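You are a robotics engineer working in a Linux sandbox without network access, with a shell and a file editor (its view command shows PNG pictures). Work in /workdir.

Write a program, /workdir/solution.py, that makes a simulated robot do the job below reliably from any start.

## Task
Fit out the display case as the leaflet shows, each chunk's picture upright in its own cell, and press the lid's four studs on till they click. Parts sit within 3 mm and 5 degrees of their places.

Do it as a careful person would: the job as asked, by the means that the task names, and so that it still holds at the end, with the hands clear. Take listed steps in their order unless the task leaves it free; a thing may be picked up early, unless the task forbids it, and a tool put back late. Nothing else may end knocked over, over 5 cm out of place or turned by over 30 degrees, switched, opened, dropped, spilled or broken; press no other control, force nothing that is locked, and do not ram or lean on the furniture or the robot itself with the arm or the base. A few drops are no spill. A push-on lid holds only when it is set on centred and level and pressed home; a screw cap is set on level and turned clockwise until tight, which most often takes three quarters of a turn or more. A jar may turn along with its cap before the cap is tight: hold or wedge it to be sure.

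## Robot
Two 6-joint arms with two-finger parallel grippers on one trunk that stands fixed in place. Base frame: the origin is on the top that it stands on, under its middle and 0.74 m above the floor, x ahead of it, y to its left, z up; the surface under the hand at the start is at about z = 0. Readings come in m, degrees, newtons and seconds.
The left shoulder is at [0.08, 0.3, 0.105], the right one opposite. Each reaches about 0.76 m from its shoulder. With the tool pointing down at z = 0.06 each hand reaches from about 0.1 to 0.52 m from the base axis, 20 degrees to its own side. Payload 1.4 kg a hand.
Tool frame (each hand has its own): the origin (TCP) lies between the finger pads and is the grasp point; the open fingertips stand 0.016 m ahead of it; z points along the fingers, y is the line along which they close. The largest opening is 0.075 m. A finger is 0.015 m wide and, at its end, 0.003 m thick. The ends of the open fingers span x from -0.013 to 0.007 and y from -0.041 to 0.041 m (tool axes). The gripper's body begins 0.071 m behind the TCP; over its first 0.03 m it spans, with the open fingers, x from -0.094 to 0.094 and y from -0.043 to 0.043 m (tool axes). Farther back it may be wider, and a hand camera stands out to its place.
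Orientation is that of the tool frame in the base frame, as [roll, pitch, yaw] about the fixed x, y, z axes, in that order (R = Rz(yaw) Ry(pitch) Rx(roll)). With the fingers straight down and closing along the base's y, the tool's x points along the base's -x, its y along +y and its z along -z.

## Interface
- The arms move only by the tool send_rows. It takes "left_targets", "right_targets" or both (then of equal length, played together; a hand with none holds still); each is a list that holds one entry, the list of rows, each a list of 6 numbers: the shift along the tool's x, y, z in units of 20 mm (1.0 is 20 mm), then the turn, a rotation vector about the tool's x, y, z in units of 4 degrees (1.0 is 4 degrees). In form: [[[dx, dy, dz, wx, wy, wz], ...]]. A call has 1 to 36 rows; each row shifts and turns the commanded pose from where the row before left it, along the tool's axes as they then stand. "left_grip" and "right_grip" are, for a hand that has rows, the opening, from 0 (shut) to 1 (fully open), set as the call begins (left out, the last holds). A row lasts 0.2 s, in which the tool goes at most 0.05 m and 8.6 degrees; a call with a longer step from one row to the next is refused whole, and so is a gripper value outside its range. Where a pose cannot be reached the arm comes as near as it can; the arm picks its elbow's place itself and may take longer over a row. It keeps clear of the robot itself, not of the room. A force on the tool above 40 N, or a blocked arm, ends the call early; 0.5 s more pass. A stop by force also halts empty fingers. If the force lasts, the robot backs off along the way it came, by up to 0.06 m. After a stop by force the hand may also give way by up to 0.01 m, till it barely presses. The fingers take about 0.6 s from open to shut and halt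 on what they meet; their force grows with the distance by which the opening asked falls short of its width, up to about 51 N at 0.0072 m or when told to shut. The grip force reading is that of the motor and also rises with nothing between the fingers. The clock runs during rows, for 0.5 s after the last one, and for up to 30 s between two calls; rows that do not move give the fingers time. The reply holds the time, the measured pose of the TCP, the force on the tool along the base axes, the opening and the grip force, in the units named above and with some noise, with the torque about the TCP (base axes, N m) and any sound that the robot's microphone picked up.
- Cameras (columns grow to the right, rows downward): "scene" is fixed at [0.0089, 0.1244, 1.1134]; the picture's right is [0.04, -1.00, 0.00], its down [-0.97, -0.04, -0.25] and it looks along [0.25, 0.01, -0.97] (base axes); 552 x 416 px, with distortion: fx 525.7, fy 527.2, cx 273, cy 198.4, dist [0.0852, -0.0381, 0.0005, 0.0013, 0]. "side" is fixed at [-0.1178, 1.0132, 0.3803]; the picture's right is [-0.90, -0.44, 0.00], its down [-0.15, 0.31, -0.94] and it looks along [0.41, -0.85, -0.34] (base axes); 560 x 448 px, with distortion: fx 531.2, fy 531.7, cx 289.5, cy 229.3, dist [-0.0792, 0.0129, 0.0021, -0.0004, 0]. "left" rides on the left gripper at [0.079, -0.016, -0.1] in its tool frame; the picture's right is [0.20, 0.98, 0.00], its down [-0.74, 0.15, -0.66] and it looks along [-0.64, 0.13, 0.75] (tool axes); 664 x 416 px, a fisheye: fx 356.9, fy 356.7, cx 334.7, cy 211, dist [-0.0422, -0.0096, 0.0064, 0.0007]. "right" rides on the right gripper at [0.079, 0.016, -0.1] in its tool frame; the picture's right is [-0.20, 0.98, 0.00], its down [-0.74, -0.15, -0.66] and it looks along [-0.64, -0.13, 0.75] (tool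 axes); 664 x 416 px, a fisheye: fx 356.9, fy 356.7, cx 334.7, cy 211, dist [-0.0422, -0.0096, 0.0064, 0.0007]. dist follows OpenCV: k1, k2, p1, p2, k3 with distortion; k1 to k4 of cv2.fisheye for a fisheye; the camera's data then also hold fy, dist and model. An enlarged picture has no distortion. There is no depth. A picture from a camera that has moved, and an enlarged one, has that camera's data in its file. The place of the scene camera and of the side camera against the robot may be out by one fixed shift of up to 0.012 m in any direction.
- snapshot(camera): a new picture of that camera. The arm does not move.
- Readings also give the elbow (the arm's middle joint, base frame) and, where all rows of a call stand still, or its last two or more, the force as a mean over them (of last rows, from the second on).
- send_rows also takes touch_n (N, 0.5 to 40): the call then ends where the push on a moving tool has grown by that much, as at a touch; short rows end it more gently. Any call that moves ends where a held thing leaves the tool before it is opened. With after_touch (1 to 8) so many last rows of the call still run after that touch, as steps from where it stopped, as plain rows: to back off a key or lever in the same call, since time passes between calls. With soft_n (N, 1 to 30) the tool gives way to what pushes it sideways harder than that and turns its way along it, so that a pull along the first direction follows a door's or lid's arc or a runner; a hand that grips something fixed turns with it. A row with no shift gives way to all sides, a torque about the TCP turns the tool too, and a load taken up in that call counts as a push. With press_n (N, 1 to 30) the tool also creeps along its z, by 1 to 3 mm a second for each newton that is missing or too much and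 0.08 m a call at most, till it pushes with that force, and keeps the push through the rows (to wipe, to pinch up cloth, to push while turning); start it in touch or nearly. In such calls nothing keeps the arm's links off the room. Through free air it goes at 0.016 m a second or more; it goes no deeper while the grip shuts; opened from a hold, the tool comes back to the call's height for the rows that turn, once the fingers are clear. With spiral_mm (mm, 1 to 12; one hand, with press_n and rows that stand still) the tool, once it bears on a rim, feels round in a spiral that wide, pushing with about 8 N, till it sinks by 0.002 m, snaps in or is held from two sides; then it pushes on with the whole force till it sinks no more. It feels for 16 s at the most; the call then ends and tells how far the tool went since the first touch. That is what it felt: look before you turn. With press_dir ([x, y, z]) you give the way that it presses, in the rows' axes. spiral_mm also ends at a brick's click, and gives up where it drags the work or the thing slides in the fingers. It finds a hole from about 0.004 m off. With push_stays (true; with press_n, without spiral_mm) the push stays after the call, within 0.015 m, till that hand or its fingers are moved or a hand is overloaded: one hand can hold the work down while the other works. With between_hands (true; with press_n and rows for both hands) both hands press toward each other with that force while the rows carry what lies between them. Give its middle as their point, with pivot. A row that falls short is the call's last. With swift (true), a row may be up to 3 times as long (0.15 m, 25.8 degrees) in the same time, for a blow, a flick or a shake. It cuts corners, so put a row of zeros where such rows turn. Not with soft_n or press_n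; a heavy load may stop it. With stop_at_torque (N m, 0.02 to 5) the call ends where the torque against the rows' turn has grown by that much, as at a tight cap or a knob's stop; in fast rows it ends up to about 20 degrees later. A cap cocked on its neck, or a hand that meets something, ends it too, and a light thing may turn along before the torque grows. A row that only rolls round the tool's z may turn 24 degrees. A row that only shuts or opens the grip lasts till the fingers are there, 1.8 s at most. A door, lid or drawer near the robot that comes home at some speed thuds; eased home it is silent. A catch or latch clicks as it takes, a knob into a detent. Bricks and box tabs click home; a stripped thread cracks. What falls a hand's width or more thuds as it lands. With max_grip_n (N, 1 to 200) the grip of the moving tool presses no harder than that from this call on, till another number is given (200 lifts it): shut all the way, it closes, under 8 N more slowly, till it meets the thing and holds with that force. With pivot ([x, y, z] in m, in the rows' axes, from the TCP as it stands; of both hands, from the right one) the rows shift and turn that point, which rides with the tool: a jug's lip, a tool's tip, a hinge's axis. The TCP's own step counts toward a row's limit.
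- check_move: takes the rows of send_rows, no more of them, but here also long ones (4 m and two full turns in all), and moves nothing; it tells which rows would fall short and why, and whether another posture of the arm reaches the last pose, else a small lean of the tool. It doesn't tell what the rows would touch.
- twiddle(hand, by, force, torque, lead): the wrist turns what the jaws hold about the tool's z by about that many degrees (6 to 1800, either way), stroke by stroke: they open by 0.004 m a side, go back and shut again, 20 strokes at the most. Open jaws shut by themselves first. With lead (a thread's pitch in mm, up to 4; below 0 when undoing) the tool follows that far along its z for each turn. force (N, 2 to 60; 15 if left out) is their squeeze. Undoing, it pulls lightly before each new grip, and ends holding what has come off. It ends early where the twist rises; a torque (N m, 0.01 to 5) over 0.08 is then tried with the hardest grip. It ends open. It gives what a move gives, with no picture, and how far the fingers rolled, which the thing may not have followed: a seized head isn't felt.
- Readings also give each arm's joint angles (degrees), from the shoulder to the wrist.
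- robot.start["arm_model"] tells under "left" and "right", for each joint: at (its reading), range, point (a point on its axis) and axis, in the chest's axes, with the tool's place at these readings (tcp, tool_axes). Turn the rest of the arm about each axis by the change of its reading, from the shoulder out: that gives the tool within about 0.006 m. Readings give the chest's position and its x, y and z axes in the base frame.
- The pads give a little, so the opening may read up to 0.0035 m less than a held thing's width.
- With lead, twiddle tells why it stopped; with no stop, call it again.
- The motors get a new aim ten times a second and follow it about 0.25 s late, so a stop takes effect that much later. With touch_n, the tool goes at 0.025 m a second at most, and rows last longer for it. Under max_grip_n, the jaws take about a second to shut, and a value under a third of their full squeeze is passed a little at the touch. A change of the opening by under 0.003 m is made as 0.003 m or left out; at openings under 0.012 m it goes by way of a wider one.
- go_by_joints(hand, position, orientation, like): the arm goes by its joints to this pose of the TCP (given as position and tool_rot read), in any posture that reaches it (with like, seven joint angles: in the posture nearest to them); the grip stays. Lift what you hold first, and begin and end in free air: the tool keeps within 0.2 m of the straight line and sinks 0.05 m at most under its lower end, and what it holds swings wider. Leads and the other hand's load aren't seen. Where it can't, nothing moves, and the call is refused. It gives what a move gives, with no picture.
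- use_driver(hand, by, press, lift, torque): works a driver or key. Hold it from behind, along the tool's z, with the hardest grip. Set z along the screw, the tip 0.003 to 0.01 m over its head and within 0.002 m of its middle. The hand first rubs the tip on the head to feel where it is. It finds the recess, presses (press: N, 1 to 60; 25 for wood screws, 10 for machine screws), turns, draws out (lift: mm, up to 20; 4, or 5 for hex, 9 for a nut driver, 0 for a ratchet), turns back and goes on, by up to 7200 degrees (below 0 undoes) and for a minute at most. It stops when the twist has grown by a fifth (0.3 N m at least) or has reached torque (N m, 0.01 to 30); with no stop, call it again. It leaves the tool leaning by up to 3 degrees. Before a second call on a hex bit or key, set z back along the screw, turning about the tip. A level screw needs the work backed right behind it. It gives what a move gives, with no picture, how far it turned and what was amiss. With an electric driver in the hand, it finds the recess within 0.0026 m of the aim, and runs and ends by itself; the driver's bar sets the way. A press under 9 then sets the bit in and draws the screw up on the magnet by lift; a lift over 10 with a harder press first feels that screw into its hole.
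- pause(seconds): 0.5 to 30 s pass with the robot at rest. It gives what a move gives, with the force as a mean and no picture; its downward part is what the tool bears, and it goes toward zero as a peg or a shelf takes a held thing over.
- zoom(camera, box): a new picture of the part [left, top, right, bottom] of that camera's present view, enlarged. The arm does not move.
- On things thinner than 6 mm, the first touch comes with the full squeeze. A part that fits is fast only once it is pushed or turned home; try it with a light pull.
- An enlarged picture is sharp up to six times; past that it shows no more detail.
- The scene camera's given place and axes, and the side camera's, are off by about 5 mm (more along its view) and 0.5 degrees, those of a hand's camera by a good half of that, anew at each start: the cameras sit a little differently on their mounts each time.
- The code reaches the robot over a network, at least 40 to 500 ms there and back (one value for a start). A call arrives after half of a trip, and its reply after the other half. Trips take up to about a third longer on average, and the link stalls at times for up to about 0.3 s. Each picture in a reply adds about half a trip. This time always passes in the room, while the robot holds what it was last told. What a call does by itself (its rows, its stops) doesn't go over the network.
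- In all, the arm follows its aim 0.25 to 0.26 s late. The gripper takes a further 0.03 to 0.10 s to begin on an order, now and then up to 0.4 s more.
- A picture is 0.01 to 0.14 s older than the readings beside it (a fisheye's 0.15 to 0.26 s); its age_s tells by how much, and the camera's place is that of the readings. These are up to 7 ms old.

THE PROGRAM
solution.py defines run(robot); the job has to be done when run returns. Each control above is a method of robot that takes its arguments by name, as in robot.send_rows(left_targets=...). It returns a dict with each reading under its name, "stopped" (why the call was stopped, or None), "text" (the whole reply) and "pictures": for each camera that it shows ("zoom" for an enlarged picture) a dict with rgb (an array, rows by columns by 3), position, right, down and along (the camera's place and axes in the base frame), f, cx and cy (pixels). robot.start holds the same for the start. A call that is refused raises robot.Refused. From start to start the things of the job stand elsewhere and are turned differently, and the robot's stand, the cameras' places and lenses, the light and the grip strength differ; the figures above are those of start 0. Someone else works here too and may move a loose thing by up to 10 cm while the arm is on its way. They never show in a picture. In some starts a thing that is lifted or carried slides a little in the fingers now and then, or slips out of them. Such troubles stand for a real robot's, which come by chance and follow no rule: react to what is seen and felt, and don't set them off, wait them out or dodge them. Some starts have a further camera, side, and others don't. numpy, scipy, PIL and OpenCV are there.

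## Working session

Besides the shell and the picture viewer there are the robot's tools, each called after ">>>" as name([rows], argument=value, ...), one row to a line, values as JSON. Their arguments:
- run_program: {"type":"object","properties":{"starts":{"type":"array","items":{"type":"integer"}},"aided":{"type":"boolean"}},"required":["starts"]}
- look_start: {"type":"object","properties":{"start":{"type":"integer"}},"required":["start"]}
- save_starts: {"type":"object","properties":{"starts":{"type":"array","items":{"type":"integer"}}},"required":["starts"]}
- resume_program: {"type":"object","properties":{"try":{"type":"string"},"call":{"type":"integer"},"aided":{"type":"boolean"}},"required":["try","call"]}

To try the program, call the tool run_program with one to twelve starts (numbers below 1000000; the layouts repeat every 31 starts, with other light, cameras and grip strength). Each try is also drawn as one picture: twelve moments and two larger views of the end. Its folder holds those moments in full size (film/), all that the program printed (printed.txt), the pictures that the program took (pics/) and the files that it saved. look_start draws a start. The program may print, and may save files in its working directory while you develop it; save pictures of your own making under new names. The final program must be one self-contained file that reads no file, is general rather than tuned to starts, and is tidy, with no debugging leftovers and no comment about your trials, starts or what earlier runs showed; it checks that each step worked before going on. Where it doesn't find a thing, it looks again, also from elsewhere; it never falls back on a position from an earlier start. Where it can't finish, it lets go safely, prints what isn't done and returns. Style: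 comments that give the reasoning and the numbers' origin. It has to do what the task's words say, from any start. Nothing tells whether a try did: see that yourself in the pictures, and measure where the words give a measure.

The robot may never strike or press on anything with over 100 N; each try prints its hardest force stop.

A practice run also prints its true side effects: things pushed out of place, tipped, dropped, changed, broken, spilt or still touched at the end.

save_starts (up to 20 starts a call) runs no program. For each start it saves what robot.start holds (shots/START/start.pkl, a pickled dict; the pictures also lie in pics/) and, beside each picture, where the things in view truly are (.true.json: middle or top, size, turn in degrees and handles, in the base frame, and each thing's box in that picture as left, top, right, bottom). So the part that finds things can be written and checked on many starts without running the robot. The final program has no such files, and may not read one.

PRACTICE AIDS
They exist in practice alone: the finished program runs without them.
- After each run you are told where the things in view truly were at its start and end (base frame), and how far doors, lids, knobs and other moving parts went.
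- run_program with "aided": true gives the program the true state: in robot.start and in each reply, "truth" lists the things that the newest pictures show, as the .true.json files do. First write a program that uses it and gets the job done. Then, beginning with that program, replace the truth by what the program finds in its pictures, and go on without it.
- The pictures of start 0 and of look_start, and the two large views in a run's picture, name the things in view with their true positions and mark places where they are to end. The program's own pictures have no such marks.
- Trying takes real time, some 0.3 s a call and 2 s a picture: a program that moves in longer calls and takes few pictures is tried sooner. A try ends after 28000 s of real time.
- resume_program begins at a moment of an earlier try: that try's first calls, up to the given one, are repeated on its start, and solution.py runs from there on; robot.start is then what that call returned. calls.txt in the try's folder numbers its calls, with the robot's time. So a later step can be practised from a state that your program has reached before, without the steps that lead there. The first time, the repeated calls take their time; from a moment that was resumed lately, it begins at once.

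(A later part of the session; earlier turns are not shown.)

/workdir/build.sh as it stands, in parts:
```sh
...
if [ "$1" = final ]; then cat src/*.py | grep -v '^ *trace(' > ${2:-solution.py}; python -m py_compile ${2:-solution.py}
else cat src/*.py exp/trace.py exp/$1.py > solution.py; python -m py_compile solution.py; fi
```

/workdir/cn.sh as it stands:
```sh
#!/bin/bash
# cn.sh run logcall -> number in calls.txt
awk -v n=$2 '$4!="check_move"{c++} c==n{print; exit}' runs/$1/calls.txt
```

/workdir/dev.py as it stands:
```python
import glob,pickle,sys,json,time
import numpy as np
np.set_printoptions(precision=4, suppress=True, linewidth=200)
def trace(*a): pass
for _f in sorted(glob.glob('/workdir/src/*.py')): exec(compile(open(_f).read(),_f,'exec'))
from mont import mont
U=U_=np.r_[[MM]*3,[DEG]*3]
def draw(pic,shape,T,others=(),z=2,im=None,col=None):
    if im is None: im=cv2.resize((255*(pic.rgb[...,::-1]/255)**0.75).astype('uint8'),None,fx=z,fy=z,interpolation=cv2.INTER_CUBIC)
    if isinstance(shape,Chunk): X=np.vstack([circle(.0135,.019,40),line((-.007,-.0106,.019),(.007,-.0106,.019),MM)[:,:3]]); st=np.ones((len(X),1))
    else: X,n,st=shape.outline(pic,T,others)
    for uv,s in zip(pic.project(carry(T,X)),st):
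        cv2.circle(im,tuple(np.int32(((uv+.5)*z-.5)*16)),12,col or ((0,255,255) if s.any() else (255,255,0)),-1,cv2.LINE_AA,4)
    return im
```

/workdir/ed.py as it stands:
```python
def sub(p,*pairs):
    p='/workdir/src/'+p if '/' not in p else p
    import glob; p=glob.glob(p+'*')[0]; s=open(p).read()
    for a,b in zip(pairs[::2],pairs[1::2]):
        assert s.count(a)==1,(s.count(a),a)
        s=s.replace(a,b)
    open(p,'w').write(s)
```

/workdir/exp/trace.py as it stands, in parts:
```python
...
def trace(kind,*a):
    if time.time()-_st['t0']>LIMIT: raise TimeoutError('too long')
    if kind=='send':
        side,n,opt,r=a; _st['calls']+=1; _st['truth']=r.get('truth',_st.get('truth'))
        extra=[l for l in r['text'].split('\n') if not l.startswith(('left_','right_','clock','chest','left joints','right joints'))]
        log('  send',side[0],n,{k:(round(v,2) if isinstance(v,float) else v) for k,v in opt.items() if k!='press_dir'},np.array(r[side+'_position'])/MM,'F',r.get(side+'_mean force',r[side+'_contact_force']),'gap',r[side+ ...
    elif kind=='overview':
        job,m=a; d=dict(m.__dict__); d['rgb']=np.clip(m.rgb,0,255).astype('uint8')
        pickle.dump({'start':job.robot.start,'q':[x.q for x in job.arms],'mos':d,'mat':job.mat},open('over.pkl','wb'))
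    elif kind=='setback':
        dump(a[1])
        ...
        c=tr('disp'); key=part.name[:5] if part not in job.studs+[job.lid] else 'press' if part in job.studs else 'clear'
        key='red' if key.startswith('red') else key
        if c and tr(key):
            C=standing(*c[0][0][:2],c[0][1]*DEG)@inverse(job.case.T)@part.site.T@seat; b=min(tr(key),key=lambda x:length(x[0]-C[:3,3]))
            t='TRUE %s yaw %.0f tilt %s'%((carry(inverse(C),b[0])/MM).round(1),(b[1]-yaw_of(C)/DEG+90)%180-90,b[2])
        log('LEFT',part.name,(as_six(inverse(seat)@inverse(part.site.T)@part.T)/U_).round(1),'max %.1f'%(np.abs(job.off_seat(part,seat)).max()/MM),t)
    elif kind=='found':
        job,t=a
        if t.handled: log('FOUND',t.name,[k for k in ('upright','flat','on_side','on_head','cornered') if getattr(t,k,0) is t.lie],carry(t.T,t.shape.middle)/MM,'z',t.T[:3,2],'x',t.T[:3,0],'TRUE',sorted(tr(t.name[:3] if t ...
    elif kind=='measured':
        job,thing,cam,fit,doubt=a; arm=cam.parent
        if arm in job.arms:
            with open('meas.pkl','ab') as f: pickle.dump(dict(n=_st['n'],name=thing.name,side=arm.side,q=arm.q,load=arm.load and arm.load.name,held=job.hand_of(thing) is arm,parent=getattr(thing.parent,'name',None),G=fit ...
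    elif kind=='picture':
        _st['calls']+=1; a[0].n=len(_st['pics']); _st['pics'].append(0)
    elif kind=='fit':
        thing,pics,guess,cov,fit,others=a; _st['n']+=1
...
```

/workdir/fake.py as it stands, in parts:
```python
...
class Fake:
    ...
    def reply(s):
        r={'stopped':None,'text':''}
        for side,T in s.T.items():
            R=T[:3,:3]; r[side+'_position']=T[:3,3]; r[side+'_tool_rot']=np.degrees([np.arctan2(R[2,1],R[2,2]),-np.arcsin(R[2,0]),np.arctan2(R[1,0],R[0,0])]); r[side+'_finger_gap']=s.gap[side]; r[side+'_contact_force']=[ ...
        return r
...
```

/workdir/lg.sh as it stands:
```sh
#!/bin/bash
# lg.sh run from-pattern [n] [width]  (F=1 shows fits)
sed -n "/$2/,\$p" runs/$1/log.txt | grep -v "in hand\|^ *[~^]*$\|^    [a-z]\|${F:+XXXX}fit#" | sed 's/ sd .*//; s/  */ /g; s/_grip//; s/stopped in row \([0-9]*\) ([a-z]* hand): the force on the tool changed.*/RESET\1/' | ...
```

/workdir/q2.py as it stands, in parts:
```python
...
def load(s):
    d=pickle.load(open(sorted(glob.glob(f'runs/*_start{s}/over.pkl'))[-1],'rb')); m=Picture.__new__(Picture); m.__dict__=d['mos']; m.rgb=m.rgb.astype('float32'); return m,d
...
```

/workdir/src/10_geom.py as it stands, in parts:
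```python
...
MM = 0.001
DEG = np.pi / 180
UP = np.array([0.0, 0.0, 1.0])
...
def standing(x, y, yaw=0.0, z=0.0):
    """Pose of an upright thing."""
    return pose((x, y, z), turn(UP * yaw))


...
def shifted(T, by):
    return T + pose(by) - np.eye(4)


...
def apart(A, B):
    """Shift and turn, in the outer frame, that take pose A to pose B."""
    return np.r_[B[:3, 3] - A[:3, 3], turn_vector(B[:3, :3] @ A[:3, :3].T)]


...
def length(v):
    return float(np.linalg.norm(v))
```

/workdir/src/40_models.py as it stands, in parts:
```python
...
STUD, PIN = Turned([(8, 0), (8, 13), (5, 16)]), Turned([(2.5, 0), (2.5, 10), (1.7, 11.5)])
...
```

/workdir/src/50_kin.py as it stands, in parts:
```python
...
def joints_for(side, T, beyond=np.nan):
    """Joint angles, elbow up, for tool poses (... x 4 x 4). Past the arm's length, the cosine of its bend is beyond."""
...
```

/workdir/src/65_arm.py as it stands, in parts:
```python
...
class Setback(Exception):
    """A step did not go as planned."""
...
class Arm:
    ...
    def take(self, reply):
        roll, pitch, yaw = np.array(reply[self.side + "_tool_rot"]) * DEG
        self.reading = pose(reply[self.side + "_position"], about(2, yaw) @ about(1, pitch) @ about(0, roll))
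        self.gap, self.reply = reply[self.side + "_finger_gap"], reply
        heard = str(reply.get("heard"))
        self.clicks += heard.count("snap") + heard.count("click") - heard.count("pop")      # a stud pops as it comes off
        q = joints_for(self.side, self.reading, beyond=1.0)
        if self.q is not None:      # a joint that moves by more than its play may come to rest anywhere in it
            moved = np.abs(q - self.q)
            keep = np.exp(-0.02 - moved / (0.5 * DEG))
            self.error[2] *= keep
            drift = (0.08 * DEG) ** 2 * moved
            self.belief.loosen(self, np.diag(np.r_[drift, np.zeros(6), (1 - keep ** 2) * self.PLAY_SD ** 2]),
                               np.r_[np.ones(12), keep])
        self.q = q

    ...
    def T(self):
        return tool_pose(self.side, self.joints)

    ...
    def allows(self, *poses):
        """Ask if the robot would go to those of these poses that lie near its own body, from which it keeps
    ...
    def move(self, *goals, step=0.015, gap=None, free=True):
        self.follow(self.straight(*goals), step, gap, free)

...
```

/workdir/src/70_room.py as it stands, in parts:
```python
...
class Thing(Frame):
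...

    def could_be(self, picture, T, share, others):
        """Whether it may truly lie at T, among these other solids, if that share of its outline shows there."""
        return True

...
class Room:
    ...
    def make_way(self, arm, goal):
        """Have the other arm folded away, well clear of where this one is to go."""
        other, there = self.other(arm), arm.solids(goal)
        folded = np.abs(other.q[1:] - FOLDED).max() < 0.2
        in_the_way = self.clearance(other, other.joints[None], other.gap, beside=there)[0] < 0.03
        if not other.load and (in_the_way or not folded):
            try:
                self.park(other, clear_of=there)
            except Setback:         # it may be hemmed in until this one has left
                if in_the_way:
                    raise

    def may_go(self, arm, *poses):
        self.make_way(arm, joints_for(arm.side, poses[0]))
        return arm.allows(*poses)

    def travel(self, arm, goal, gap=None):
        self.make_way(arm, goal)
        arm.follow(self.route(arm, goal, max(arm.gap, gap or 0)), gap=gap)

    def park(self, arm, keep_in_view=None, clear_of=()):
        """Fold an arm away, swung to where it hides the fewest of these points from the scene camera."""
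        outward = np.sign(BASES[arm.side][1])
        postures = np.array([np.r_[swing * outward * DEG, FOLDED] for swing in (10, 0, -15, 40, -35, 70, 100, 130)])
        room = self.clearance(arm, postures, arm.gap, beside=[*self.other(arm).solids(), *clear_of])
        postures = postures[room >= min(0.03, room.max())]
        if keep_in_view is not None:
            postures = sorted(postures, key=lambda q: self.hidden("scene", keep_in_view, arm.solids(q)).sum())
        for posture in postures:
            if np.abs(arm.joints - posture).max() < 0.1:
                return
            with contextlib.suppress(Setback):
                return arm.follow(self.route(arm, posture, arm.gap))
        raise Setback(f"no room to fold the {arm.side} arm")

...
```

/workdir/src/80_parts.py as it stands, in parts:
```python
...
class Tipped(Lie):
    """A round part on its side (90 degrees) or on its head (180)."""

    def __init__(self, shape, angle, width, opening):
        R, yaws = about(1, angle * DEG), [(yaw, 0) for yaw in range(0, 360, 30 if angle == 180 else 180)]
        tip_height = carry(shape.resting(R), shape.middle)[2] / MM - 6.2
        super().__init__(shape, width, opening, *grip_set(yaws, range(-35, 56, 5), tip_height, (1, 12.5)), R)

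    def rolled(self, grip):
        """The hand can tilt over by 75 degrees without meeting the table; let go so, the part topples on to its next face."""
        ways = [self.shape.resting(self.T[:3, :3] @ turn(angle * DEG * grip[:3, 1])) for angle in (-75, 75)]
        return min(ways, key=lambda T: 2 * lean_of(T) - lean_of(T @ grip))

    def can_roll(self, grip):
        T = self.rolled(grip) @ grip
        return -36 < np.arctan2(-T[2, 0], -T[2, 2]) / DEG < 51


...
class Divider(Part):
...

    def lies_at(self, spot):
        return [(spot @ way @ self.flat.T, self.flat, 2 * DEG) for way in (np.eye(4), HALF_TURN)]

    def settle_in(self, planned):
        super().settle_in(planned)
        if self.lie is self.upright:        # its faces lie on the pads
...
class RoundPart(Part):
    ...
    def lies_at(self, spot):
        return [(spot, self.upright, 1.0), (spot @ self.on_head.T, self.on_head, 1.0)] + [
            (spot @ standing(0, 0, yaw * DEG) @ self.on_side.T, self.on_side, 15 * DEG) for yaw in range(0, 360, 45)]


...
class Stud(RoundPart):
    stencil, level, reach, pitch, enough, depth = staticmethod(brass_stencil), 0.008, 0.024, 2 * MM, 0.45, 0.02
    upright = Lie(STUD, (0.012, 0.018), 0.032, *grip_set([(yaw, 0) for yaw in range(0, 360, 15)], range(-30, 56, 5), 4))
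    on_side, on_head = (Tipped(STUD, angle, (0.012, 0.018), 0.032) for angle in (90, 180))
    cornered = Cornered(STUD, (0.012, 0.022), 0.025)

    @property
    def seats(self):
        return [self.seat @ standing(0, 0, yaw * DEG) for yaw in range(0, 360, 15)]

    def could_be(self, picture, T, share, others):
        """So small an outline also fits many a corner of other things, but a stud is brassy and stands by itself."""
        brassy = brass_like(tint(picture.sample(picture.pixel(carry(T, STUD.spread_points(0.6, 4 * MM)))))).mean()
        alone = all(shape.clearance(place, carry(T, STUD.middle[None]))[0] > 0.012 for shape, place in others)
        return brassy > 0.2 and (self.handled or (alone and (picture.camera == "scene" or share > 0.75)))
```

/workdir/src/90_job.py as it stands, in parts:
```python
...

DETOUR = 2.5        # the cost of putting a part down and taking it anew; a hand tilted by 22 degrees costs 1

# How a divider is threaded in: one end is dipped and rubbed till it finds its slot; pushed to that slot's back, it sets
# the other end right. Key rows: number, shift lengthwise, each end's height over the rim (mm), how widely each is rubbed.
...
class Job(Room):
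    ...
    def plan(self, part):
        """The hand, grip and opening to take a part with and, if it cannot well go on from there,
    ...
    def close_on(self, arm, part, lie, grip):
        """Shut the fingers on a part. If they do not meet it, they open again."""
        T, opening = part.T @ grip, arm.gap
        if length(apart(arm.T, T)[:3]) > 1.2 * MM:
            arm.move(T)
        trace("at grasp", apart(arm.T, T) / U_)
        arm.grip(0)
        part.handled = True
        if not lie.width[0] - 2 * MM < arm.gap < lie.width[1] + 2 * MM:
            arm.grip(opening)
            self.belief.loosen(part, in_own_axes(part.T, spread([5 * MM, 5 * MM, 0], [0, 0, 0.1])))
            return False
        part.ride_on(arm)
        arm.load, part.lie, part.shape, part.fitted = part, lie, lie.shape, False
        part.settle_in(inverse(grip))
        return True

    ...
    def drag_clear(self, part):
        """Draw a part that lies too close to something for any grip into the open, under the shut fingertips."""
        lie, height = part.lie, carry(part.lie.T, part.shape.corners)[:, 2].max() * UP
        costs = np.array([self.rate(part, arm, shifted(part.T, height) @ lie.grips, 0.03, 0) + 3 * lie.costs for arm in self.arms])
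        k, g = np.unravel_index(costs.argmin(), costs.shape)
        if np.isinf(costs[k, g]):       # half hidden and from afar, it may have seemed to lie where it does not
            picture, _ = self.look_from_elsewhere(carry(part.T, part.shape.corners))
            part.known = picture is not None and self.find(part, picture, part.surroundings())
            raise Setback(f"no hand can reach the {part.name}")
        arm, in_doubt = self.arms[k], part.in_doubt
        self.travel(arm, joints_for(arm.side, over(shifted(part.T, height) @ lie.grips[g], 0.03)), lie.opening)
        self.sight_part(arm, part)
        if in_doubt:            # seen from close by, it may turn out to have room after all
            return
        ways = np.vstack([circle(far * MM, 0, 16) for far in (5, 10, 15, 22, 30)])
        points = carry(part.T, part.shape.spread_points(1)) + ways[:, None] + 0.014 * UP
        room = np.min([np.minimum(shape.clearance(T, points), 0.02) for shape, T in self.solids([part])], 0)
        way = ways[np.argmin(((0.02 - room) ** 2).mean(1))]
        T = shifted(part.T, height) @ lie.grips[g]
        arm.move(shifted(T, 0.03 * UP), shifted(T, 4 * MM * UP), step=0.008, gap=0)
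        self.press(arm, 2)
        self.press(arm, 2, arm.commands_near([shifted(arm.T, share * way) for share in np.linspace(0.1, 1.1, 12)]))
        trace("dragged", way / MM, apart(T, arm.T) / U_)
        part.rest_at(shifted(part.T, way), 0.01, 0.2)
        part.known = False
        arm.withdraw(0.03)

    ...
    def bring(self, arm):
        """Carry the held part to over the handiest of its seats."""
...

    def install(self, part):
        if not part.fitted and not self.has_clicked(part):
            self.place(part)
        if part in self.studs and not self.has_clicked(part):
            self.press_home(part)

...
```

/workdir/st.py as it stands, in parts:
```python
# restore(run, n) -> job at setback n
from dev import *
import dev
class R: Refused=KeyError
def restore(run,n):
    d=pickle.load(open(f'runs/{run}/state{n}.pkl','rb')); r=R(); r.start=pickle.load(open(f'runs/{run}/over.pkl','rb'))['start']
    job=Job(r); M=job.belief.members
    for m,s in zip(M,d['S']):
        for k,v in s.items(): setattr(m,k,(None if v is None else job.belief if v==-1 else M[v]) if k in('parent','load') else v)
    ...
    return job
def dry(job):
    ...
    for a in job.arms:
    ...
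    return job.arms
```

```bash
cd /workdir && export OMP_NUM_THREADS=1 PYTHONPATH=.:$PYTHONPATH; ./lg.sh 052_start97 "plan lid" 40 170; python ch2.py 052 043 039; for d in runs/052_* runs/043_*; do echo $d $(sed -n '/plan lid/,/LEFT lid/p' $d/log.txt | grep "shallow\|after wiggle" | sed 's/^ *[0-9]* *[0-9]* //; s/  */ /g'); done
```

```text
1151 405 plan lid at [ 0.57 -0.33 -0. ] taking 0.92 direct 1.34 right tilt 20 None
1153 406 send l 15 {} [302.9 336.8 163.1] F [-0.39, -0.28, 1.0] gap 0.075 
1155 407 send r 11 {'right': 0.53} [ 532.3 -341.1 102.3] F [-2.89, 0.28, -0.88] gap 0.039 
1157 409 send r 8 {} [ 554.7 -331.7 44. ] F [-0.58, 0.0, 0.62] gap 0.039 
1159 411 send r 7 {} [ 555. -332.3 18.6] F [0.41, 0.2, 0.7] gap 0.039 
1160 412 send r 4 {} [ 555.7 -333.3 18.9] F [-1.1, -0.21, -0.33] gap 0.039 
1160 412 at grasp [-0.64 0.39 0.85 -0.19 0.2 -0.12]
1161 413 send r 5 {'right': 0.0} [ 555.7 -333.5 18.9] F [0.12, 0.06, -0.09] gap 0.0213 
1164 414 send r 10 {} [ 533.6 -336. 91.4] F [-0.11, 0.42, -3.66] gap 0.0213 
1170 416 send r 18 {} [277.9 52.9 99.2] F [-0.14, 0.25, -2.08] gap 0.0213 
1171 417 surprise 3.63676484498229
1174 418 send r 15 {} [288.4 61.2 75.1] F [-0.1, -1.6, -3.9] gap 0.0213 
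1175 419 line up [-3.49 -0.18 16.57 -0.06 0.31 0.14] 3.6753590757638843
1178 420 send r 14 {} [285.4 61.9 76.5] F [0.1, 0.6, -1.4] gap 0.0213 
1180 421 line up [-1.56 -0.57 18.21 -0.14 0.09 0.1 ] 1.6878074320289538
1183 422 send r 14 {} [284.1 61.1 76.1] F [-0.6, -1.8, -1.8] gap 0.0213 
1184 423 line up [ 0.55 0.22 17.55 0.18 -0.16 0.16] 0.7531762564731148
1186 424 send r 4 {} [283.9 60.6 73.1] F [-0.12, 0.02, -1.81] gap 0.0213 
1196 425 send r 36 {} [285.1 61.4 64. ] F [-1.6, -1.5, -3.7] gap 0.0213 
1196 425 shallow [-0.63 -0.29 5.79 -0.02 0.18 0.1 ]
1208 426 send r 21 {'press_n': 4} [284.6 61.1 58.4] F [-0.59, -1.08, 2.14] gap 0.0213 
1209 427 after wiggle [ 0.13 -0.4 0.13 0.03 -0.23 0.31]
1215 428 send r 7 {'press_n': 12} [284.3 60.9 56.2] F [1.02, 1.21, 9.17] gap 0.0213 
1217 429 send r 12 {'touch_n': 0.5} [284.6 61.5 57.1] F [-1.2, -2.1, -0.2] gap 0.0213 RESET2
1218 430 send r 5 {'right': 0.53} [285. 62.3 57.4] F [0.29, -0.38, 0.61] gap 0.0402 
1219 431 send r 7 {} [282.6 58.8 100.1] F [0.21, 0.2, -0.79] gap 0.0402 
1221 432 LEFT lid [ 0. 0. 11.5 0. 0. 0. ] max 11.5 TRUE [ 0. 0. 12.5] yaw 0 tilt 0
1221 432 plan stud 1 at [ 0.45 0.24 -0. ] taking 0.00 direct 0.01 left tilt 0 None
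1224 433 send r 16 {} [ 294.2 -348.1 159.8] F [0.12, 0.35, 0.76] gap 0.0402 
1226 434 send l 23 {'left': 0.43} [443.2 239.2 102. ] F [-1.35, 0.15, -0.33] gap 0.0321 
1228 436 send l 8 {} [444.1 238.4 37.5] F [0.02, 0.15, 0.75] gap 0.0321 
1231 439 send l 6 {} [446.4 237.4 16.9] F [-0.17, 0.03, 0.7] gap 0.0321 
1232 440 send l 4 {} [445.4 238.5 15. ] F [0.73, -0.32, 0.25] gap 0.0321 
1232 440 at grasp [-0.11 -0.12 1. 0.08 -0.04 0.01]
1233 441 send l 5 {'left': 0.0} [445.7 238.4 14.4] F [-0.26, 0.13, 0.03] gap 0.0147 
1236 442 send l 11 {} [447. 238.8 99.3] F [-0.07, -0.04, -0.81] gap 0.0147 
1238 443 send l 6 {} [420. 140.3 103.7] F [-1.66, 0.65, -0.42] gap 0.0147 
1242 446 send l 5 {} [417.5 148.3 82.1] F [1.59, -1.58, 0.05] gap 0.0147 
1248 449 send l 15 {} [419.7 147.2 67.7] F [-0.5, 0.7, -1.5] gap 0.0147 
1250 451 line up [ 0.4 0.96 12.9 -0.1 -0.04 0.3 ] 0.8932050613892484
052_start103  before 1.6 | lid moved 0.8 (case 0.2 -0.0) | studs moved 0.8 (case 1.3 +0.3) | end 1.6
052_start104  before 2.4 | lid moved 0.3 (case 0.0 +0.0) | studs moved 0.5 (case 0.0 +0.0) | end 2.4
052_start107  before 1.8 | lid moved 0.0 (case 0.0 +0.0) | studs moved 1.2 (case 1.2 -0.3) | end 1.4
052_start109  before 1.8 | lid moved 0.4 (case 0.2 -0.0) | studs moved 0.0 (case 0.0 +0.0) | end 1.9
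052_start110  before 2.5 | lid moved 0.4 (case 0.4 +0.0) | studs moved 1.1 (case 0.4 +0.3) | end 2.3
052_start111  before 1.9 | lid moved 0.6 (case 0.3 +0.0) | studs moved 0.7 (case 0.6 +0.0) | end 1.8
052_start112  before 2.4 | lid moved 0.2 (case 0.2 +0.0) | studs moved 0.6 (case 0.4 -0.0) | end 2.2
052_start113  before 2.5 | lid moved 0.0 (case 0.0 +0.0) | studs moved 1.0 (case 0.2 +0.3) | end 1.9
052_start93   before 1.8 | lid moved 0.6 (case 0.6 +0.0) | studs moved 0.9 (case 3.9 -1.5) | end 1.4
052_start97   before 2.2 | lid moved 3.6 (case 1.0 +1.2) | studs moved 0.9 (case 0.8 -0.3) | end 4.6
052_start99   before 1.4 | lid moved 0.3 (case 0.0 +0.0) | studs moved 0.7 (case 0.2 +0.3) | end 1.9
043_start100  before 1.4 | lid moved 0.6 (case 0.4 +0.0) | studs moved 0.6 (case 0.3 -0.0) | end 1.7
043_start101  before 2.8 | lid moved 0.5 (case 0.0 +0.0) | studs moved 0.8 (case 0.0 +0.0) | end 2.2
043_start102  before 1.6 | lid moved 0.4 (case 0.0 +0.0) | studs moved 0.7 (case 0.6 -0.0) | end 1.7
043_start104  before 1.3 | lid moved 0.0 (case 0.0 +0.0) | studs moved 9.2 (case 3.5 -0.6) | end 9.9
043_start105  before 1.1 | lid moved 1.2 (case 1.0 -0.1) | studs moved 0.9 (case 0.8 +0.4) | end 1.4
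043_start106  before 2.1 | lid moved 0.5 (case 0.4 -0.0) | studs moved 0.9 (case 0.9 +0.0) | end 2.3
043_start88   before 2.2 | lid moved 0.5 (case 0.0 +0.0) | studs moved 0.6 (case 0.6 +0.0) | end 2.2
043_start93   before 1.5 | lid moved 0.2 (case 0.0 +0.0) | studs moved 0.2 (case 0.0 +0.0) | end 1.5
043_start97   before 2.0 | lid moved 0.5 (case 0.0 +0.0) | studs moved 1.0 (case 0.0 +0.0) | end 2.0
043_start98   before 1.8 | lid moved 0.7 (case 0.0 +0.0) | studs moved 1.4 (case 2.8 +0.3) | end 2.3
043_start99   before 2.5 | lid moved 1.9 (case 1.0 -0.6) | studs moved 1.5 (case 3.7 -0.6) | end 3.3
039_start76   before 1.4 | lid moved 0.6 (case 0.0 +0.0) | studs moved 0.6 (case 0.2 -0.3) | end 1.2
039_start87   before 1.6 | lid moved 0.5 (case 0.0 +0.0) | studs moved 0.2 (case 0.0 +0.0) | end 1.6
039_start88   before 2.1 | lid moved 0.6 (case 0.2 +0.0) | studs moved 1.1 (case 5.0 -0.9) | end 2.2
039_start89   before 2.5 | lid moved 0.4 (case 0.4 -0.0) | studs moved 0.9 (case 2.6 +0.9) | end 2.3
039_start90   before 2.2 | lid moved 0.6 (case 0.2 +0.0) | studs moved 0.8 (case 0.8 +0.3) | end 1.9
039_start91   before 1.8 | lid moved 0.0 (case 0.0 +0.0) | studs moved 1.2 (case 1.0 -0.0) | end 2.0
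039_start92   before 2.0 | lid moved 0.6 (case 0.0 +0.0) | studs moved 0.5 (case 0.4 +0.0) | end 1.5
039_start93   before 1.7 | lid moved 0.6 (case 0.2 +0.0) | studs moved 0.9 (case 1.8 +0.0) | end 1.8
039_start94   before 2.3 | lid moved 0.5 (case 0.0 +0.0) | studs moved 1.6 (case 1.6 +0.9) | end 2.2
039_start95   before 2.4 | lid moved 3.1 (case 7.2 +0.3) | studs moved 0.9 (case 1.5 +0.0) | end 4.3
039_start96   before 2.3 | lid moved 0.6 (case 0.2 -0.0) | studs moved 0.9 (case 1.2 -0.2) | end 2.0
039_start97   before 1.4 | lid moved 0.0 (case 0.0 +0.0) | studs moved 3.3 (case 7.1 -1.2) | end 3.9
runs/052_start103 shallow [-0.05 -0.84 6.78 0.01 0.08 -0.05] after wiggle [ 0.84 -0.69 0.1 0.11 -0.09 0.08]
runs/052_start104 shallow [-0.38 -0.28 8.38 0.02 0.04 0.02] after wiggle [-0.59 -0.22 0.21 -0.15 -0.02 0.09]
runs/052_start107 shallow [ 0.17 -0.1 5.72 0. 0.25 0.01] after wiggle [-0.23 -0.06 -0.07 -0.16 -0.11 -0.18]
runs/052_start108
runs/052_start109 shallow [-0.54 -0.13 6.06 -0.15 0.06 0.17] after wiggle [-1.07 -0.92 -0.09 -0.17 0. 0.13]
runs/052_start110 shallow [0.35 0.56 5.37 0.19 0.11 0.08] after wiggle [ 0.01 -0.62 0.34 0.12 -0. -0.1 ]
runs/052_start111 shallow [-1.17 -0.66 6.36 0.21 -0. 0.1 ] after wiggle [-1.11 0.52 -0.05 0.03 0.01 -0.03]
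runs/052_start112 shallow [ 1.31 -0.1 4.89 -0.08 0.02 0.31] after wiggle [-1.23 -0.8 -0.01 -0.05 0.04 0.09]
runs/052_start113 shallow [-1.43 -0.64 7.16 -0.04 0.05 0.25] after wiggle [-0.65 0.31 0.09 -0.15 0.06 0.07]
runs/052_start93 shallow [-1.13 -0.27 7.81 -0.08 -0.08 -0.15] after wiggle [-1.48 -0.68 -0.22 -0.32 -0.03 0. ]
runs/052_start97 shallow [-0.63 -0.29 5.79 -0.02 0.18 0.1 ] after wiggle [ 0.13 -0.4 0.13 0.03 -0.23 0.31]
runs/052_start99 shallow [-1.25 -0.56 4.95 0.08 0.25 0.06] after wiggle [ 0.07 0.14 0.22 0.11 -0.07 0.23]
runs/043_start100 shallow [-0.04 -0.04 6.23 0.1 0.04 0.07] after wiggle [ 0.96 -0.55 1.04 0.23 -0.19 0.14]
runs/043_start101 shallow [-0.38 0.15 6.11 0.02 -0.02 -0.14] after wiggle [-0.12 -0.23 -0.6 -0.45 0.28 -0.18]
runs/043_start102 shallow [-0.85 0.16 4.54 -0.3 0.02 -0.13] after wiggle [ 0. 0.37 -0.88 0.24 -0.21 -0.29]
runs/043_start103 shallow [ 4.4 -1.89 9.64 -0.31 -1.2 -0.22] after wiggle [ 6.54 -1.97 9.53 0.05 -0.74 0.01] shallow [ 6.25 -2.08 9.73 -0.57 -1.34 -0.08] after wiggle [ 6.77 -2.83 9.71 0. -0.63 -0.08] shallow [ 6.67 -1.96 11.34 -0.63 -1.57 0.02] after wiggle [ 6.08 -1.34 9.7 0.21 -0.46 0.04] shallow [ 5.69 -1.36 10.07 -0.6 -1.29 0.08] after wiggle [ 6.09 -0.86 9.95 0.24 -0.58 0.22] shallow [ 3.54 -0.34 10.11 -0.3 -0.7 0.28] after wiggle [ 6.22 -1.46 9.87 0.11 -0.65 0.28] shallow [ 5.89 -1.93 9.88 -0.29 -1.39 -0.21] after wiggle [ 7.63 -2.13 9.83 0.36 -0.78 0.01] shallow [ 6.17 -2.18 10.23 -0.13 -1.52 -0.02]
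runs/043_start104 shallow [-1.24 -0.2 8.65 0.15 0.26 0.16] after wiggle [-1.08 0.42 0.99 -0.01 0.14 0.16]
runs/043_start105 shallow [ 1.92 -2.51 11.7 -0.58 -0.44 -0.3 ] after wiggle [ 2.61 -4.15 12.04 -0.13 -0.19 -0.43] shallow [ 0.2 -0.24 6.09 0.31 0.26 -0.06] after wiggle [ 0.87 -0.83 1.07 -0.01 -0.09 0.15]
runs/043_start106 shallow [ 1.52 0.32 8.26 0.13 -0.41 -0.47] after wiggle [ 0.2 0.63 9.13 0.64 -0.02 -0.32] shallow [-0.93 0.05 4.02 0.08 0.46 -0.05] after wiggle [-1.02 0.4 -1.01 0.37 -0.03 -0.27]
runs/043_start88 shallow [ 0.44 0.7 5.74 0.03 0.11 -0.17] after wiggle [ 1.72 0.83 0.7 0.09 0.03 -0.1 ]
runs/043_start93 shallow [-0.74 -1.13 8.62 -0.48 0.16 0.05] after wiggle [-0.51 -0.56 0.79 -0.43 -0.2 0.1 ]
runs/043_start97 shallow [-1.05 -1.52 9.05 -0.78 0.29 -0.13] after wiggle [-0.99 -2.81 9.03 -1.11 0.35 0.09] shallow [-0.95 -3.33 9.11 -0.85 0.29 -0.08] after wiggle [-1.02 -3.78 8.89 -1.16 0.36 -0.11] shallow [-0.87 -2.78 8.5 -0.72 0.31 -0.35] after wiggle [-1.15 -3.85 8.31 -1.26 0.28 -0.13] shallow [-2.4 -3.77 8.61 -0.52 0.82 -0.1 ] after wiggle [-2.73 -3.66 -2.22 -1.11 0.35 -0.46]
runs/043_start98 shallow [-0.83 -0.49 5.58 0.13 0.21 0.17] after wiggle [-0.3 0.48 -0.43 0.39 0.18 0.03]
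runs/043_start99 shallow [-0.09 0.33 6.54 0.05 -0.16 0.15] after wiggle [ 0.62 -0.06 1.03 0.13 -0.1 0.12]
```

```bash
cd /workdir && ./lg.sh 052_start112 "plan blue" 32 210; ls runs/052_start112/pics 2>/dev/null | wc -l; ls runs/052_start112; cat src/50_kin.py
```

```text
 555 178 plan blue chunk at [ 0.13 -0.24 0. ] taking 0.60 direct 0.60 right tilt 10 None
 559 179 send r 15 {'right': 0.61} [ 152.2 -235.5 96.1] F [0.58, 0.2, 0.3] gap 0.0462 
 561 181 send r 8 {} [ 133.3 -235.2 35.7] F [-0.09, -0.37, 0.82] gap 0.0462 
 564 183 send r 7 {} [ 130.1 -232.9 13.8] F [5.57, -4.1, 23.28] gap 0.0458 
 565 184 send r 4 {} [ 131.3 -232.2 15.8] F [8.91, -8.63, 39.37] gap 0.0458 stopped in row 4 (right hand): the force on the tool passed its limit at 46 N (the readings are from after the stop); the commanded po
 565 184 SETBACK#1 the right arm was held up @ install place fetch take close_on move follow
 565 185 send r 10 {} [ 130.8 -233.3 20.8] F [1.1, 0.2, -1.4] gap 0.0462 right hand out of reach, approached as far as the arm can: row 2 (row 2: the arm would meet the robot's body; short by 0.007 m and 0.0 de
 566 185 plan blue chunk at [ 0.13 -0.24 0. ] taking 1.06 direct 1.06 right tilt 11 None
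 567 185 refused right [ 52.98 -18.09 145.82 62.77 -3.85 -43.78]
 568 185 plan blue chunk at [ 0.13 -0.24 0. ] taking 1.24 direct 1.24 right tilt 14 None
 571 186 send r 8 {'right': 0.61} [ 133.7 -209.8 95.5] F [-0.56, -0.52, -0.27] gap 0.0462 stops so far: 1, the hardest at 46 N
 571 187 surprise 4.831959651940055
 571 187 surprise 4.4046248242755635
 573 188 send r 8 {} [ 131.2 -224. 35.8] F [-0.64, 0.39, 0.38] gap 0.0462 stops so far: 1, the hardest at 46 N
 575 190 send r 6 {} [ 127.3 -226.7 17.5] F [5.42, 1.95, 20.71] gap 0.0458 stops so far: 1, the hardest at 46 N
 576 191 send r 4 {} [ 126.4 -226.8 16. ] F [8.45, 2.26, 27.45] gap 0.0457 stops so far: 1, the hardest at 46 N
 576 191 at grasp [ 1.75 1.42 -1.51 0.04 -0.56 -0.51]
 578 192 send r 5 {'right': 0.0} [ 123. -221.2 14.8] F [5.73, 3.63, 24.83] gap 0.0292 stops so far: 1, the hardest at 46 N
 581 193 send r 10 {} [ 134.4 -201.4 88.4] F [-0.38, -1.01, -0.42] gap 0.0292 stops so far: 1, the hardest at 46 N
 588 194 send r 22 {} [ 165.2 -102.7 103.2] F [0.29, 1.04, 0.63] gap 0.0292 stops so far: 1, the hardest at 46 N
 594 196 send r 13 {} [177.2 -97. 26.5] F [-0.23, -0.19, 0.31] gap 0.0292 stops so far: 1, the hardest at 46 N
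 596 197 send r 7 {'press_n': 2} [177.8 -97.5 24.8] F [-0.6, 0.16, 2.23] gap 0.0292 stops so far: 1, the hardest at 46 N
 598 198 send r 5 {'right': 0.61} [179. -95.5 25.7] F [-0.18, 0.75, 0.21] gap 0.0461 stops so far: 1, the hardest at 46 N
 599 199 send r 10 {} [166.4 -94.4 103. ] F [0.15, -0.36, -0.76] gap 0.0461 stops so far: 1, the hardest at 46 N
 601 200 send l 8 {} [309.7 343. 178.1] F [-0.1, -0.11, -0.96] gap 0.0392 stops so far: 1, the hardest at 46 N
 604 201 send r 29 {} [ 311.1 -335.1 187.6] F [0.24, -0.01, 1.2] gap 0.0461 stops so far: 1, the hardest at 46 N
 622 207 FOUND blue chunk ['upright'] [ 190.4 -114.27 9.5 ] z [-0. -0. 1.] x [-0.86 0.51 0. ] TRUE [([0.194, -0.115, 0.01], 149.0, 0)]
 622 207 plan blue chunk at [ 0.19 -0.11 -0. ] taking 0.71 direct 1.06 left tilt 10 None
 624 208 send r 5 {} [ 314.1 -290.2 185.1] F [-0.18, -0.34, -0.27] gap 0.0461 stops so far: 1, the hardest at 46 N
 628 209 send l 23 {'left': 0.69} [ 197. -111.9 106.9] F [0.23, 0.37, -0.15] gap 0.0522 stops so far: 1, the hardest at 46 N
 629 210 FOUND blue chunk ['upright'] [ 190.25 -114.36 9.51] z [ 0. -0. 1.] x [-0.86 0.51 0. ] TRUE [([0.194, -0.115, 0.01], 149.0, 0)]
 631 211 send l 8 {} [ 193.6 -119.5 44. ] F [0.33, -0.37, 0.41] gap 0.0522 stops so far: 1, the hardest at 46 N
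390
calls.txt
film
film.png
fits.pkl
log.txt
meas.pkl
over.pkl
pics
printed.txt
solution.py
state1.pkl
# ---------------------------------------------------------------- the arm's kinematics
# Lengths and ranges are those of robot.start["arm_model"]. My six joints: swing about the
# upright, three pitches (shoulder, elbow, wrist), the wrist's sideways lean, and the roll.

BASES = {"left": np.array([0.06, 0.3, 0.105]), "right": np.array([0.06, -0.3, 0.105])}
SHOULDER, UPPER_ARM, FOREARM, FOREARM_BEND, WRIST_LINK = 0.02, 0.264, 0.2522, 13.76 * DEG, 0.074
WRIST_TO_TCP = np.array([0.0445, 0.0, 0.166])
LOWEST = np.array([-148, -88, 2, -88, -88, -118]) * DEG
HIGHEST = np.array([148, 118, 175, 88, 88, 118]) * DEG


def about(axis, angles):
    """Rotation matrices about x, y or z (0, 1, 2) for an array of angles."""
    R = np.zeros(np.shape(angles) + (3, 3))
    i, j = (axis + 1) % 3, (axis + 2) % 3
    R[..., axis, axis] = 1
    R[..., i, i] = R[..., j, j] = np.cos(angles)
    R[..., j, i] = np.sin(angles)
    R[..., i, j] = -R[..., j, i]
    return R


def skeleton(side, q):
    """Shoulder, elbow, forearm's end and wrist centre (... x 4 x 3) at joint angles q (... x 6)."""
    pitch = np.cumsum(q[..., 1:4], -1) - [0, FOREARM_BEND, 0]
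    links = np.stack([np.sin(pitch), 0 * pitch, np.cos(pitch)], -1) * [[UPPER_ARM], [FOREARM], [WRIST_LINK]]
    points = np.cumsum(np.concatenate([0 * links[..., :1, :] + [SHOULDER, 0, 0], links], -2), -2)
    return BASES[side] + points @ about(2, -q[..., 0])


def tool_pose(side, q):
    T = np.zeros(q.shape[:-1] + (4, 4))
    T[..., :3, :3] = about(2, q[..., 0]) @ about(1, q[..., 1:4].sum(-1)) @ about(0, q[..., 4]) @ about(2, q[..., 5])
    T[..., :3, 3] = skeleton(side, q)[..., 3, :] + T[..., :3, :3] @ WRIST_TO_TCP
    T[..., 3, 3] = 1
    return T


def joints_for(side, T, beyond=np.nan):
    """Joint angles, elbow up, for tool poses (... x 4 x 4). Past the arm's length, the cosine of its bend is beyond."""
    wrist = T[..., :3, 3] - T[..., :3, :3] @ WRIST_TO_TCP - BASES[side]
    swing = np.arctan2(wrist[..., 1], wrist[..., 0])
    R = about(2, -swing) @ T[..., :3, :3]
    pitch = np.arctan2(R[..., 0, 2], R[..., 2, 2]) % (2 * np.pi)
    lean = -np.arcsin(np.clip(R[..., 1, 2], -1, 1))
    roll = np.arctan2(R[..., 1, 0], R[..., 1, 1])
    out = np.hypot(wrist[..., 0], wrist[..., 1]) - SHOULDER - WRIST_LINK * np.sin(pitch)
    up = wrist[..., 2] - WRIST_LINK * np.cos(pitch)
    cosine = (out ** 2 + up ** 2 - UPPER_ARM ** 2 - FOREARM ** 2) / (2 * UPPER_ARM * FOREARM)
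    bend = np.arccos(np.where(np.abs(cosine) < 1, cosine, beyond))
    shoulder = np.arctan2(out, up) - np.arctan2(FOREARM * np.sin(bend), UPPER_ARM + FOREARM * np.cos(bend))
    elbow = bend + FOREARM_BEND
    return np.stack([swing, shoulder, elbow, pitch - shoulder - elbow, lean, roll], -1)
```

```bash
cd /workdir && export OMP_NUM_THREADS=1 PYTHONPATH=.:$PYTHONPATH; F=1 ./lg.sh 052_start112 "plan blue" 22 150 | grep fit; grep -n "fit#" runs/052_start112/log.txt | sed -n '/ 180 /,/ 189 /p' | cut -c1-220 | head; ./cn.sh 052_start112 183
```

```text
 560 180 fit#113 blue chunk right 1 share 0.97 n 2285 d [-7.79 3.23 4.38 0.42 0.97 -0.42]
 562 182 fit#114 blue chunk right 1 share 0.94 n 2285 d [-1.27 2.5 6.1 0.34 -0.35 0.14]
 571 187 fit#115 blue chunk right 1 share 0.97 n 2285 d [ 0.31 7.22 2.89 1.1 -0.72 0.04]
 574 189 fit#116 blue chunk right 1 share 0.95 n 2285 d [-0.78 1.78 3.06 0.18 -0.65 -0.36]
307: 560 180   fit#113 blue chunk right 1 share 0.97 n 2285 d [-7.79  3.23  4.38  0.42  0.97 -0.42] sd [0.27 0.19 0.55 0.34 0.7  0.28]
309: 562 182   fit#114 blue chunk right 1 share 0.94 n 2285 d [-1.27  2.5   6.1   0.34 -0.35  0.14] sd [0.33 0.26 0.56 0.37 0.66 0.34]
318: 571 187   fit#115 blue chunk right 1 share 0.97 n 2285 d [ 0.31  7.22  2.89  1.1  -0.72  0.04] sd [0.24 0.19 0.45 0.38 0.56 0.29]
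322: 574 189   fit#116 blue chunk right 1 share 0.95 n 2285 d [-0.78  1.78  3.06  0.18 -0.65 -0.36] sd [0.28 0.2  0.39 0.41 0.53 0.33]
185 476.6 s send_rows
```

```bash
cd /workdir && export OMP_NUM_THREADS=1 PYTHONPATH=.:$PYTHONPATH; cp -r src src_bak52; python - <<'E'
from ed import sub
sub('30','near = distance < 0.07','near = distance < 0.11')
E
grep -n "SETBACK" runs/052_start108/log.txt | cut -c1-200 | head -5;  grep -B6 "SETBACK#1 " runs/052_start108/log.txt | cut -c1-160;  grep -n "SETBACK" runs/052_start111/log.txt | cut -c1-200
```

```text
219: 484 123 SETBACK#1 the red chunk was not where it had been @ install place fetch take sight_part sight expect
222: 488 124 SETBACK#2 no room to fold the right arm @ install place fetch may_go make_way park
224: 489 124 SETBACK#3 no room to fold the right arm @ install place fetch may_go make_way park
226: 489 124 SETBACK#4 no room to fold the right arm @ install place fetch may_go make_way park
228: 490 124 SETBACK#5 no room to fold the right arm @ install place fetch may_go make_way park
 475 120   send l 16 {'left_grip': 0.69} [313.7 -91.9  99.6] F [-2.14, 2.5, -0.69] gap 0.0518 
 476 121   fit#91 red chunk left 1 share 0.90 n 2285 d [-0.07 -2.    1.09 -0.12  0.19  0.01] sd [0.52 0.14 0.54 0.29 0.23 0.42]
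 478 122   send l 8 {} [ 318.9 -116.    43. ] F [-0.6, 1.05, 0.1] gap 0.0518 
 479 123   fit#92 red chunk left 1 share 0.00 n 2285 d [ 6.13  1.49 -5.3   0.65 -1.02  1.82] sd [0.63 0.13 0.51 0.3  0.26 0.41]
 479 123   fit#93 red chunk left 1 share 0.02 n 1142 d [-32.3   45.43   3.31   0.53   0.98  25.41] sd [0.96 0.88 0.77 0.77 0.7  1.11]
 484 123   fit#94 red chunk left 1 share 0.86 n 2285 d [ 3.32 -1.32  2.14  0.28  0.28 -3.77] sd [0.51 0.23 0.31 0.19 0.18 0.5 ]
 484 123 SETBACK#1 the red chunk was not where it had been @ install place fetch take sight_part sight expect
305: 550 167 SETBACK#1 no room to fold the left arm @ install place bring may_go make_way park
306: 558 167 SETBACK#2 no room to fold the left arm @ install place bring may_go make_way park
```

```bash
cd /workdir && export OMP_NUM_THREADS=1 PYTHONPATH=.:$PYTHONPATH; sed -n 219,226p runs/052_start108/log.txt | cut -c1-160; cat > /tmp/a.py <<'E'
from st import *
import time
for run,n,f in (('052_start108',2,0),('052_start111',1,1)):
    job=restore(run,n); l,r=dry(job); print(run,l.joints/DEG,r.joints/DEG,job.mat)
    t=time.time()
    try:
        if not f:
            part=job.chunks[0]; arm,grip,op,rest=job.plan(part); T=part.T@grip; print(arm.side,joints_for(arm.side,T)/DEG); print(job.may_go(arm,T))
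        else:
            arm=[a for a in job.arms if a.load][0]; job.see_both=lambda a:0; print(arm.load.name); job.bring(arm)
    except Setback as e: print('SETBACK',e)
    print(time.time()-t)
E
python /tmp/a.py
```

```text
 484 123 SETBACK#1 the red chunk was not where it had been @ install place fetch take sight_part sight expect
 488 124   send l 9 {} [ 318.2 -107.1   98.5] F [0.92, -1.88, 0.17] gap 0.0518 
 488 124 plan red chunk at [ 0.24 -0.18  0.  ] taking 0.83 direct 2.29 left tilt 20 None
 488 124 SETBACK#2 no room to fold the right arm @ install place fetch may_go make_way park
 488 124 plan red chunk at [ 0.24 -0.18  0.  ] taking 0.83 direct 2.29 left tilt 20 None
 489 124 SETBACK#3 no room to fold the right arm @ install place fetch may_go make_way park
 489 124 plan red chunk at [ 0.24 -0.18  0.  ] taking 0.83 direct 2.29 left tilt 20 None
 489 124 SETBACK#4 no room to fold the right arm @ install place fetch may_go make_way park
052_start108 [-57.514  46.426  44.763  71.12    9.821  28.546] [ -0.876 -54.181 145.163  25.778  -0.432  -1.249] [[-0.044 -0.43 ]
 [ 0.74   0.778]]
left [-68.422  48.193  59.84   53.07    6.675  18.752]
follow right 8 [-10. -55. 146.  25.   0.   0.]
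True
0.18723487854003906
052_start111 [ -0.847 -55.451 145.384  26.357  -1.133  -0.444] [ 72.863  25.247  81.119  72.239 -29.608 -85.333] [[-0.048 -0.438]
 [ 0.744  0.782]]
yellow chunk
follow left 16 [ 40. -55. 146.  25.   0.   0.]
follow right 52 [68. 42. 53. 72. 27. 64.]
0.17163491249084473
```

```bash
cd /workdir && export OMP_NUM_THREADS=1 PYTHONPATH=.:$PYTHONPATH; python - <<'E'
from ed import sub
sub('70','''                if in_the_way:
                    raise

    def may_go(self, arm, *poses):
        self.make_way(arm, joints_for(arm.side, poses[0]))
        return arm.allows(*poses)
''','''                if in_the_way:
                    arm.shunned.append(goal)
                    raise

    def may_go(self, arm, *poses):
        try:
            self.make_way(arm, joints_for(arm.side, poses[0]))
        except Setback:
            return False
        return arm.allows(*poses)
''','(10, 0, -15, 40, -35, 70, 100, 130)','(10, 0, -15, 25, 40, -35, 70, 100, 130)')
sub('65','''        self.gap, self.reply = reply[self.side + "_finger_gap"], reply
''','''        self.gap, self.bearing = reply[self.side + "_finger_gap"], reply[self.side + "_contact_force"][2]
        trace("reply", self, reply)
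''')
sub('80','''    """A round part on its side (90 degrees) or on its head (180)."""''','''    """A round part on its side (90 degrees), on its bevel (135) or on its head (180)."""''',
'''        return [(spot, self.upright, 1.0), (spot @ self.on_head.T, self.on_head, 1.0)] + [
            (spot @ standing(0, 0, yaw * DEG) @ self.on_side.T, self.on_side, 15 * DEG) for yaw in range(0, 360, 45)]
''','''        return [(spot, self.upright, 1.0), (spot @ self.on_head.T, self.on_head, 1.0), *self.on_side.every_way(spot)]
''','''    def rolled(self, grip):''','''    def every_way(self, spot):
        return [(spot @ standing(0, 0, yaw * DEG) @ self.T, self, 15 * DEG) for yaw in range(0, 360, 45)]

    def rolled(self, grip):''',
'''    on_side, on_head = (Tipped(STUD, angle, (0.012, 0.018), 0.032) for angle in (90, 180))''',
'''    on_side, on_bevel, on_head = (Tipped(STUD, angle, (0.012, 0.018), 0.032) for angle in (90, 135, 180))''',
'''    def could_be(self, picture, T, share, others):
        """So small''','''    def lies_at(self, spot):
        return super().lies_at(spot) + self.on_bevel.every_way(spot)

    def could_be(self, picture, T, share, others):
        """So small''')
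sub('90','''        if length(apart(arm.T, T)[:3]) > 1.2 * MM:
            arm.move(T)
''','''        if arm.bearing < BEARS and length(apart(arm.T, T)[:3]) > 1.2 * MM:
            arm.move(T)
        for _ in range(4):
            if arm.bearing > BEARS:     # the fingertips have come down on the mat
                arm.move(shifted(arm.T, 1.5 * MM * UP))
''','''DETOUR = 2.5        # the cost of putting a part down and taking it anew; a hand tilted by 22 degrees costs 1
''','''DETOUR = 2.5        # the cost of putting a part down and taking it anew; a hand tilted by 22 degrees costs 1
BEARS = 9           # newtons; an upward force on a hand beyond this is more than its joints' friction
''','''        if np.isinf(costs[k, g]):
            raise Setback(f"no hand can press the {stud.name}")''','''        if np.isinf(costs[k, g]):
            stud.fitted = False
            raise Setback(f"no hand can press the {stud.name}")''',
'''    def install(self, part):
        if not part.fitted''','''    def install(self, part):
        part.fitted &= part.parent is part.site         # unless it has been found elsewhere since
        if not part.fitted''')
sub('exp/trace',"    if kind=='send':","    if kind=='reply': a[0].reply=a[1]\n    elif kind=='send':")
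E
sed -i "s/'on_side','on_head'/'on_side','on_bevel','on_head'/g" exp/trace.py; grep -n "\.reply" src/*.py; cat exp/e9.py; sed -n 77,135p src/40_models.py
```

```text
src/65_arm.py:129:            trace("send", self.side, len(rows), options, self.reply)
src/65_arm.py:130:            if self.reply["stopped"] or "press_n" in options:
src/65_arm.py:132:                return self.reply["stopped"]
# forced slips of dividers
import traceback
_send=Arm.send; _rng=np.random.default_rng(int(time.time()*1000)%100000); _arm={'left':0}
def send(self,commands,gap=None,**o):
    if _arm['left']>0 and self.load and self.load.lie is self.load.upright and gap is None and not o:
        if len(commands)>=_arm['left']:
            k=_arm['left']; _arm['left']=0
            _send(self,commands[:k]); log('DROP',self.load.name,self.T[:3,3])
            _send(self,commands[k:k+3] or [self.command]*3,self.gap+0.007); _send(self,[self.command]*4,0.0); self.command=self.reading
            return 'dropped'
        _arm['left']-=len(commands)
    return _send(self,commands,gap,**o)
Arm.send=send
def run(robot):
    try:
        job=Job(robot); job.persist(job.survey); job.persist(job.find_front)
        for part in PARTS(job):
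            _arm['left']=int(_rng.integers(4,30))
            job.persist(job.install,part)
        log('DONE')
    except Exception: log(traceback.format_exc())
PARTS=lambda job: job.dividers
class Turned(Shape):
    """A part that is round about its z, from (radius, height) pairs in millimetres."""

    def __init__(self, profile, material=BRASS, roughness=Shape.roughness):
        rings = [circle(r * MM, z * MM) for r, z in profile]
        super().__init__([(np.vstack(rings), material)], [loop(corners)[::2] for corners in rings], berth=3 * MM)
        self.material, self.roughness = material, roughness

    def outline(self, picture, T, others):
        uv = picture.project(carry(T, self.corners))
        around = cv2.convexHull(uv.astype(np.float32), returnPoints=False).ravel()
        edges = loop(self.corners[around], 1.5 * MM)
        X, at, normal = edge_pixels(picture, T, edges)
        normal *= np.sign(((at - uv.mean(0)) * normal).sum(1, keepdims=True))
        distance, behind, _ = cast(others, picture.rays(at + 1.5 * normal))
        keep = picture.inside(at) & (distance > np.linalg.norm(X, axis=1) - 3 * MM) & (behind != HIDING)
        keep &= ~behind_sheet(others, X)
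        found = edges[keep, :3], normal[keep], 0.7 * (TINTS[behind[keep]] - TINTS[self.material])    # its rim mirrors what is around
        # In a close-up, the rings where its slope changes show well inside that outline.
        X, at, normal = edge_pixels(picture, T, self.edges)
        keep = np.array([cv2.pointPolygonTest(np.float32(uv[around]), point, True) > 14 for point in at.tolist()])
        keep &= picture.inside(at) & (cast([(self, T)] + list(others), unit(X))[0] > np.linalg.norm(X, axis=1) - 0.5 * MM)
        return tuple(map(np.vstack, zip(found, (self.edges[keep, :3], normal[keep], 0 * X[keep]))))


class Lid(Shape):
    """The clear sheet with its knob. The sheet hides nothing; it makes what lies behind it paler and bluer."""

    HAZE = np.array([0.06, 0.15, 0.10])

    def __init__(self):
        sheet = box((-149, 149), (-75, 75), (0, 4)), SHEET
        self.sheet, self.knob = Shape([sheet]), Turned([(7.7, 4), (10.7, 11), (10.7, 23)])
        super().__init__([sheet, (box((-9, 9), (-9, 9), (4, 23)), BRASS)], [loop(rectangle(0.149, 0.075, LID_THICKNESS))])

    def cast(self, T, rays):
        return self.knob.cast(T, rays)

    def outline(self, picture, T, others):
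        edges, outward = self.edges.copy(), np.cross(self.edges[:, 3:], UP)
        edges[((inverse(T)[:3, 3] - edges[:, :3]) * outward).sum(1) > 0, 2] = 0     # near sides end at their foot
        X, uv, normal = edge_pixels(picture, T, edges)
        out = picture.project(carry(T, edges[:, :3] + MM * outward)) - uv
        normal *= -np.sign((out * normal).sum(1, keepdims=True))
        distance, behind, _ = cast([(self, T)] + list(others), unit(X))
        keep = picture.inside(uv) & (distance > np.linalg.norm(X, axis=1)) & (behind == MAT)
        for side in -4, 4:
            keep &= cast(others, picture.rays(uv + side * normal))[1] == MAT
        sheet = edges[keep, :3], normal[keep], np.tile(self.HAZE, (keep.sum(), 1))
        return tuple(map(np.vstack, zip(sheet, self.knob.outline(picture, T, [*others, (self.sheet, T)]))))


SYMBOL_Y, BAR_Y = 1.8, -10.6        # mm; a chunk's picture is a symbol with a bar under it


def ring(n, radii):
    angles, r = np.arange(n) * 2 * np.pi / n, np.resize(radii, n)
    return np.c_[r * np.sin(angles), SYMBOL_Y + r * np.cos(angles)]
```

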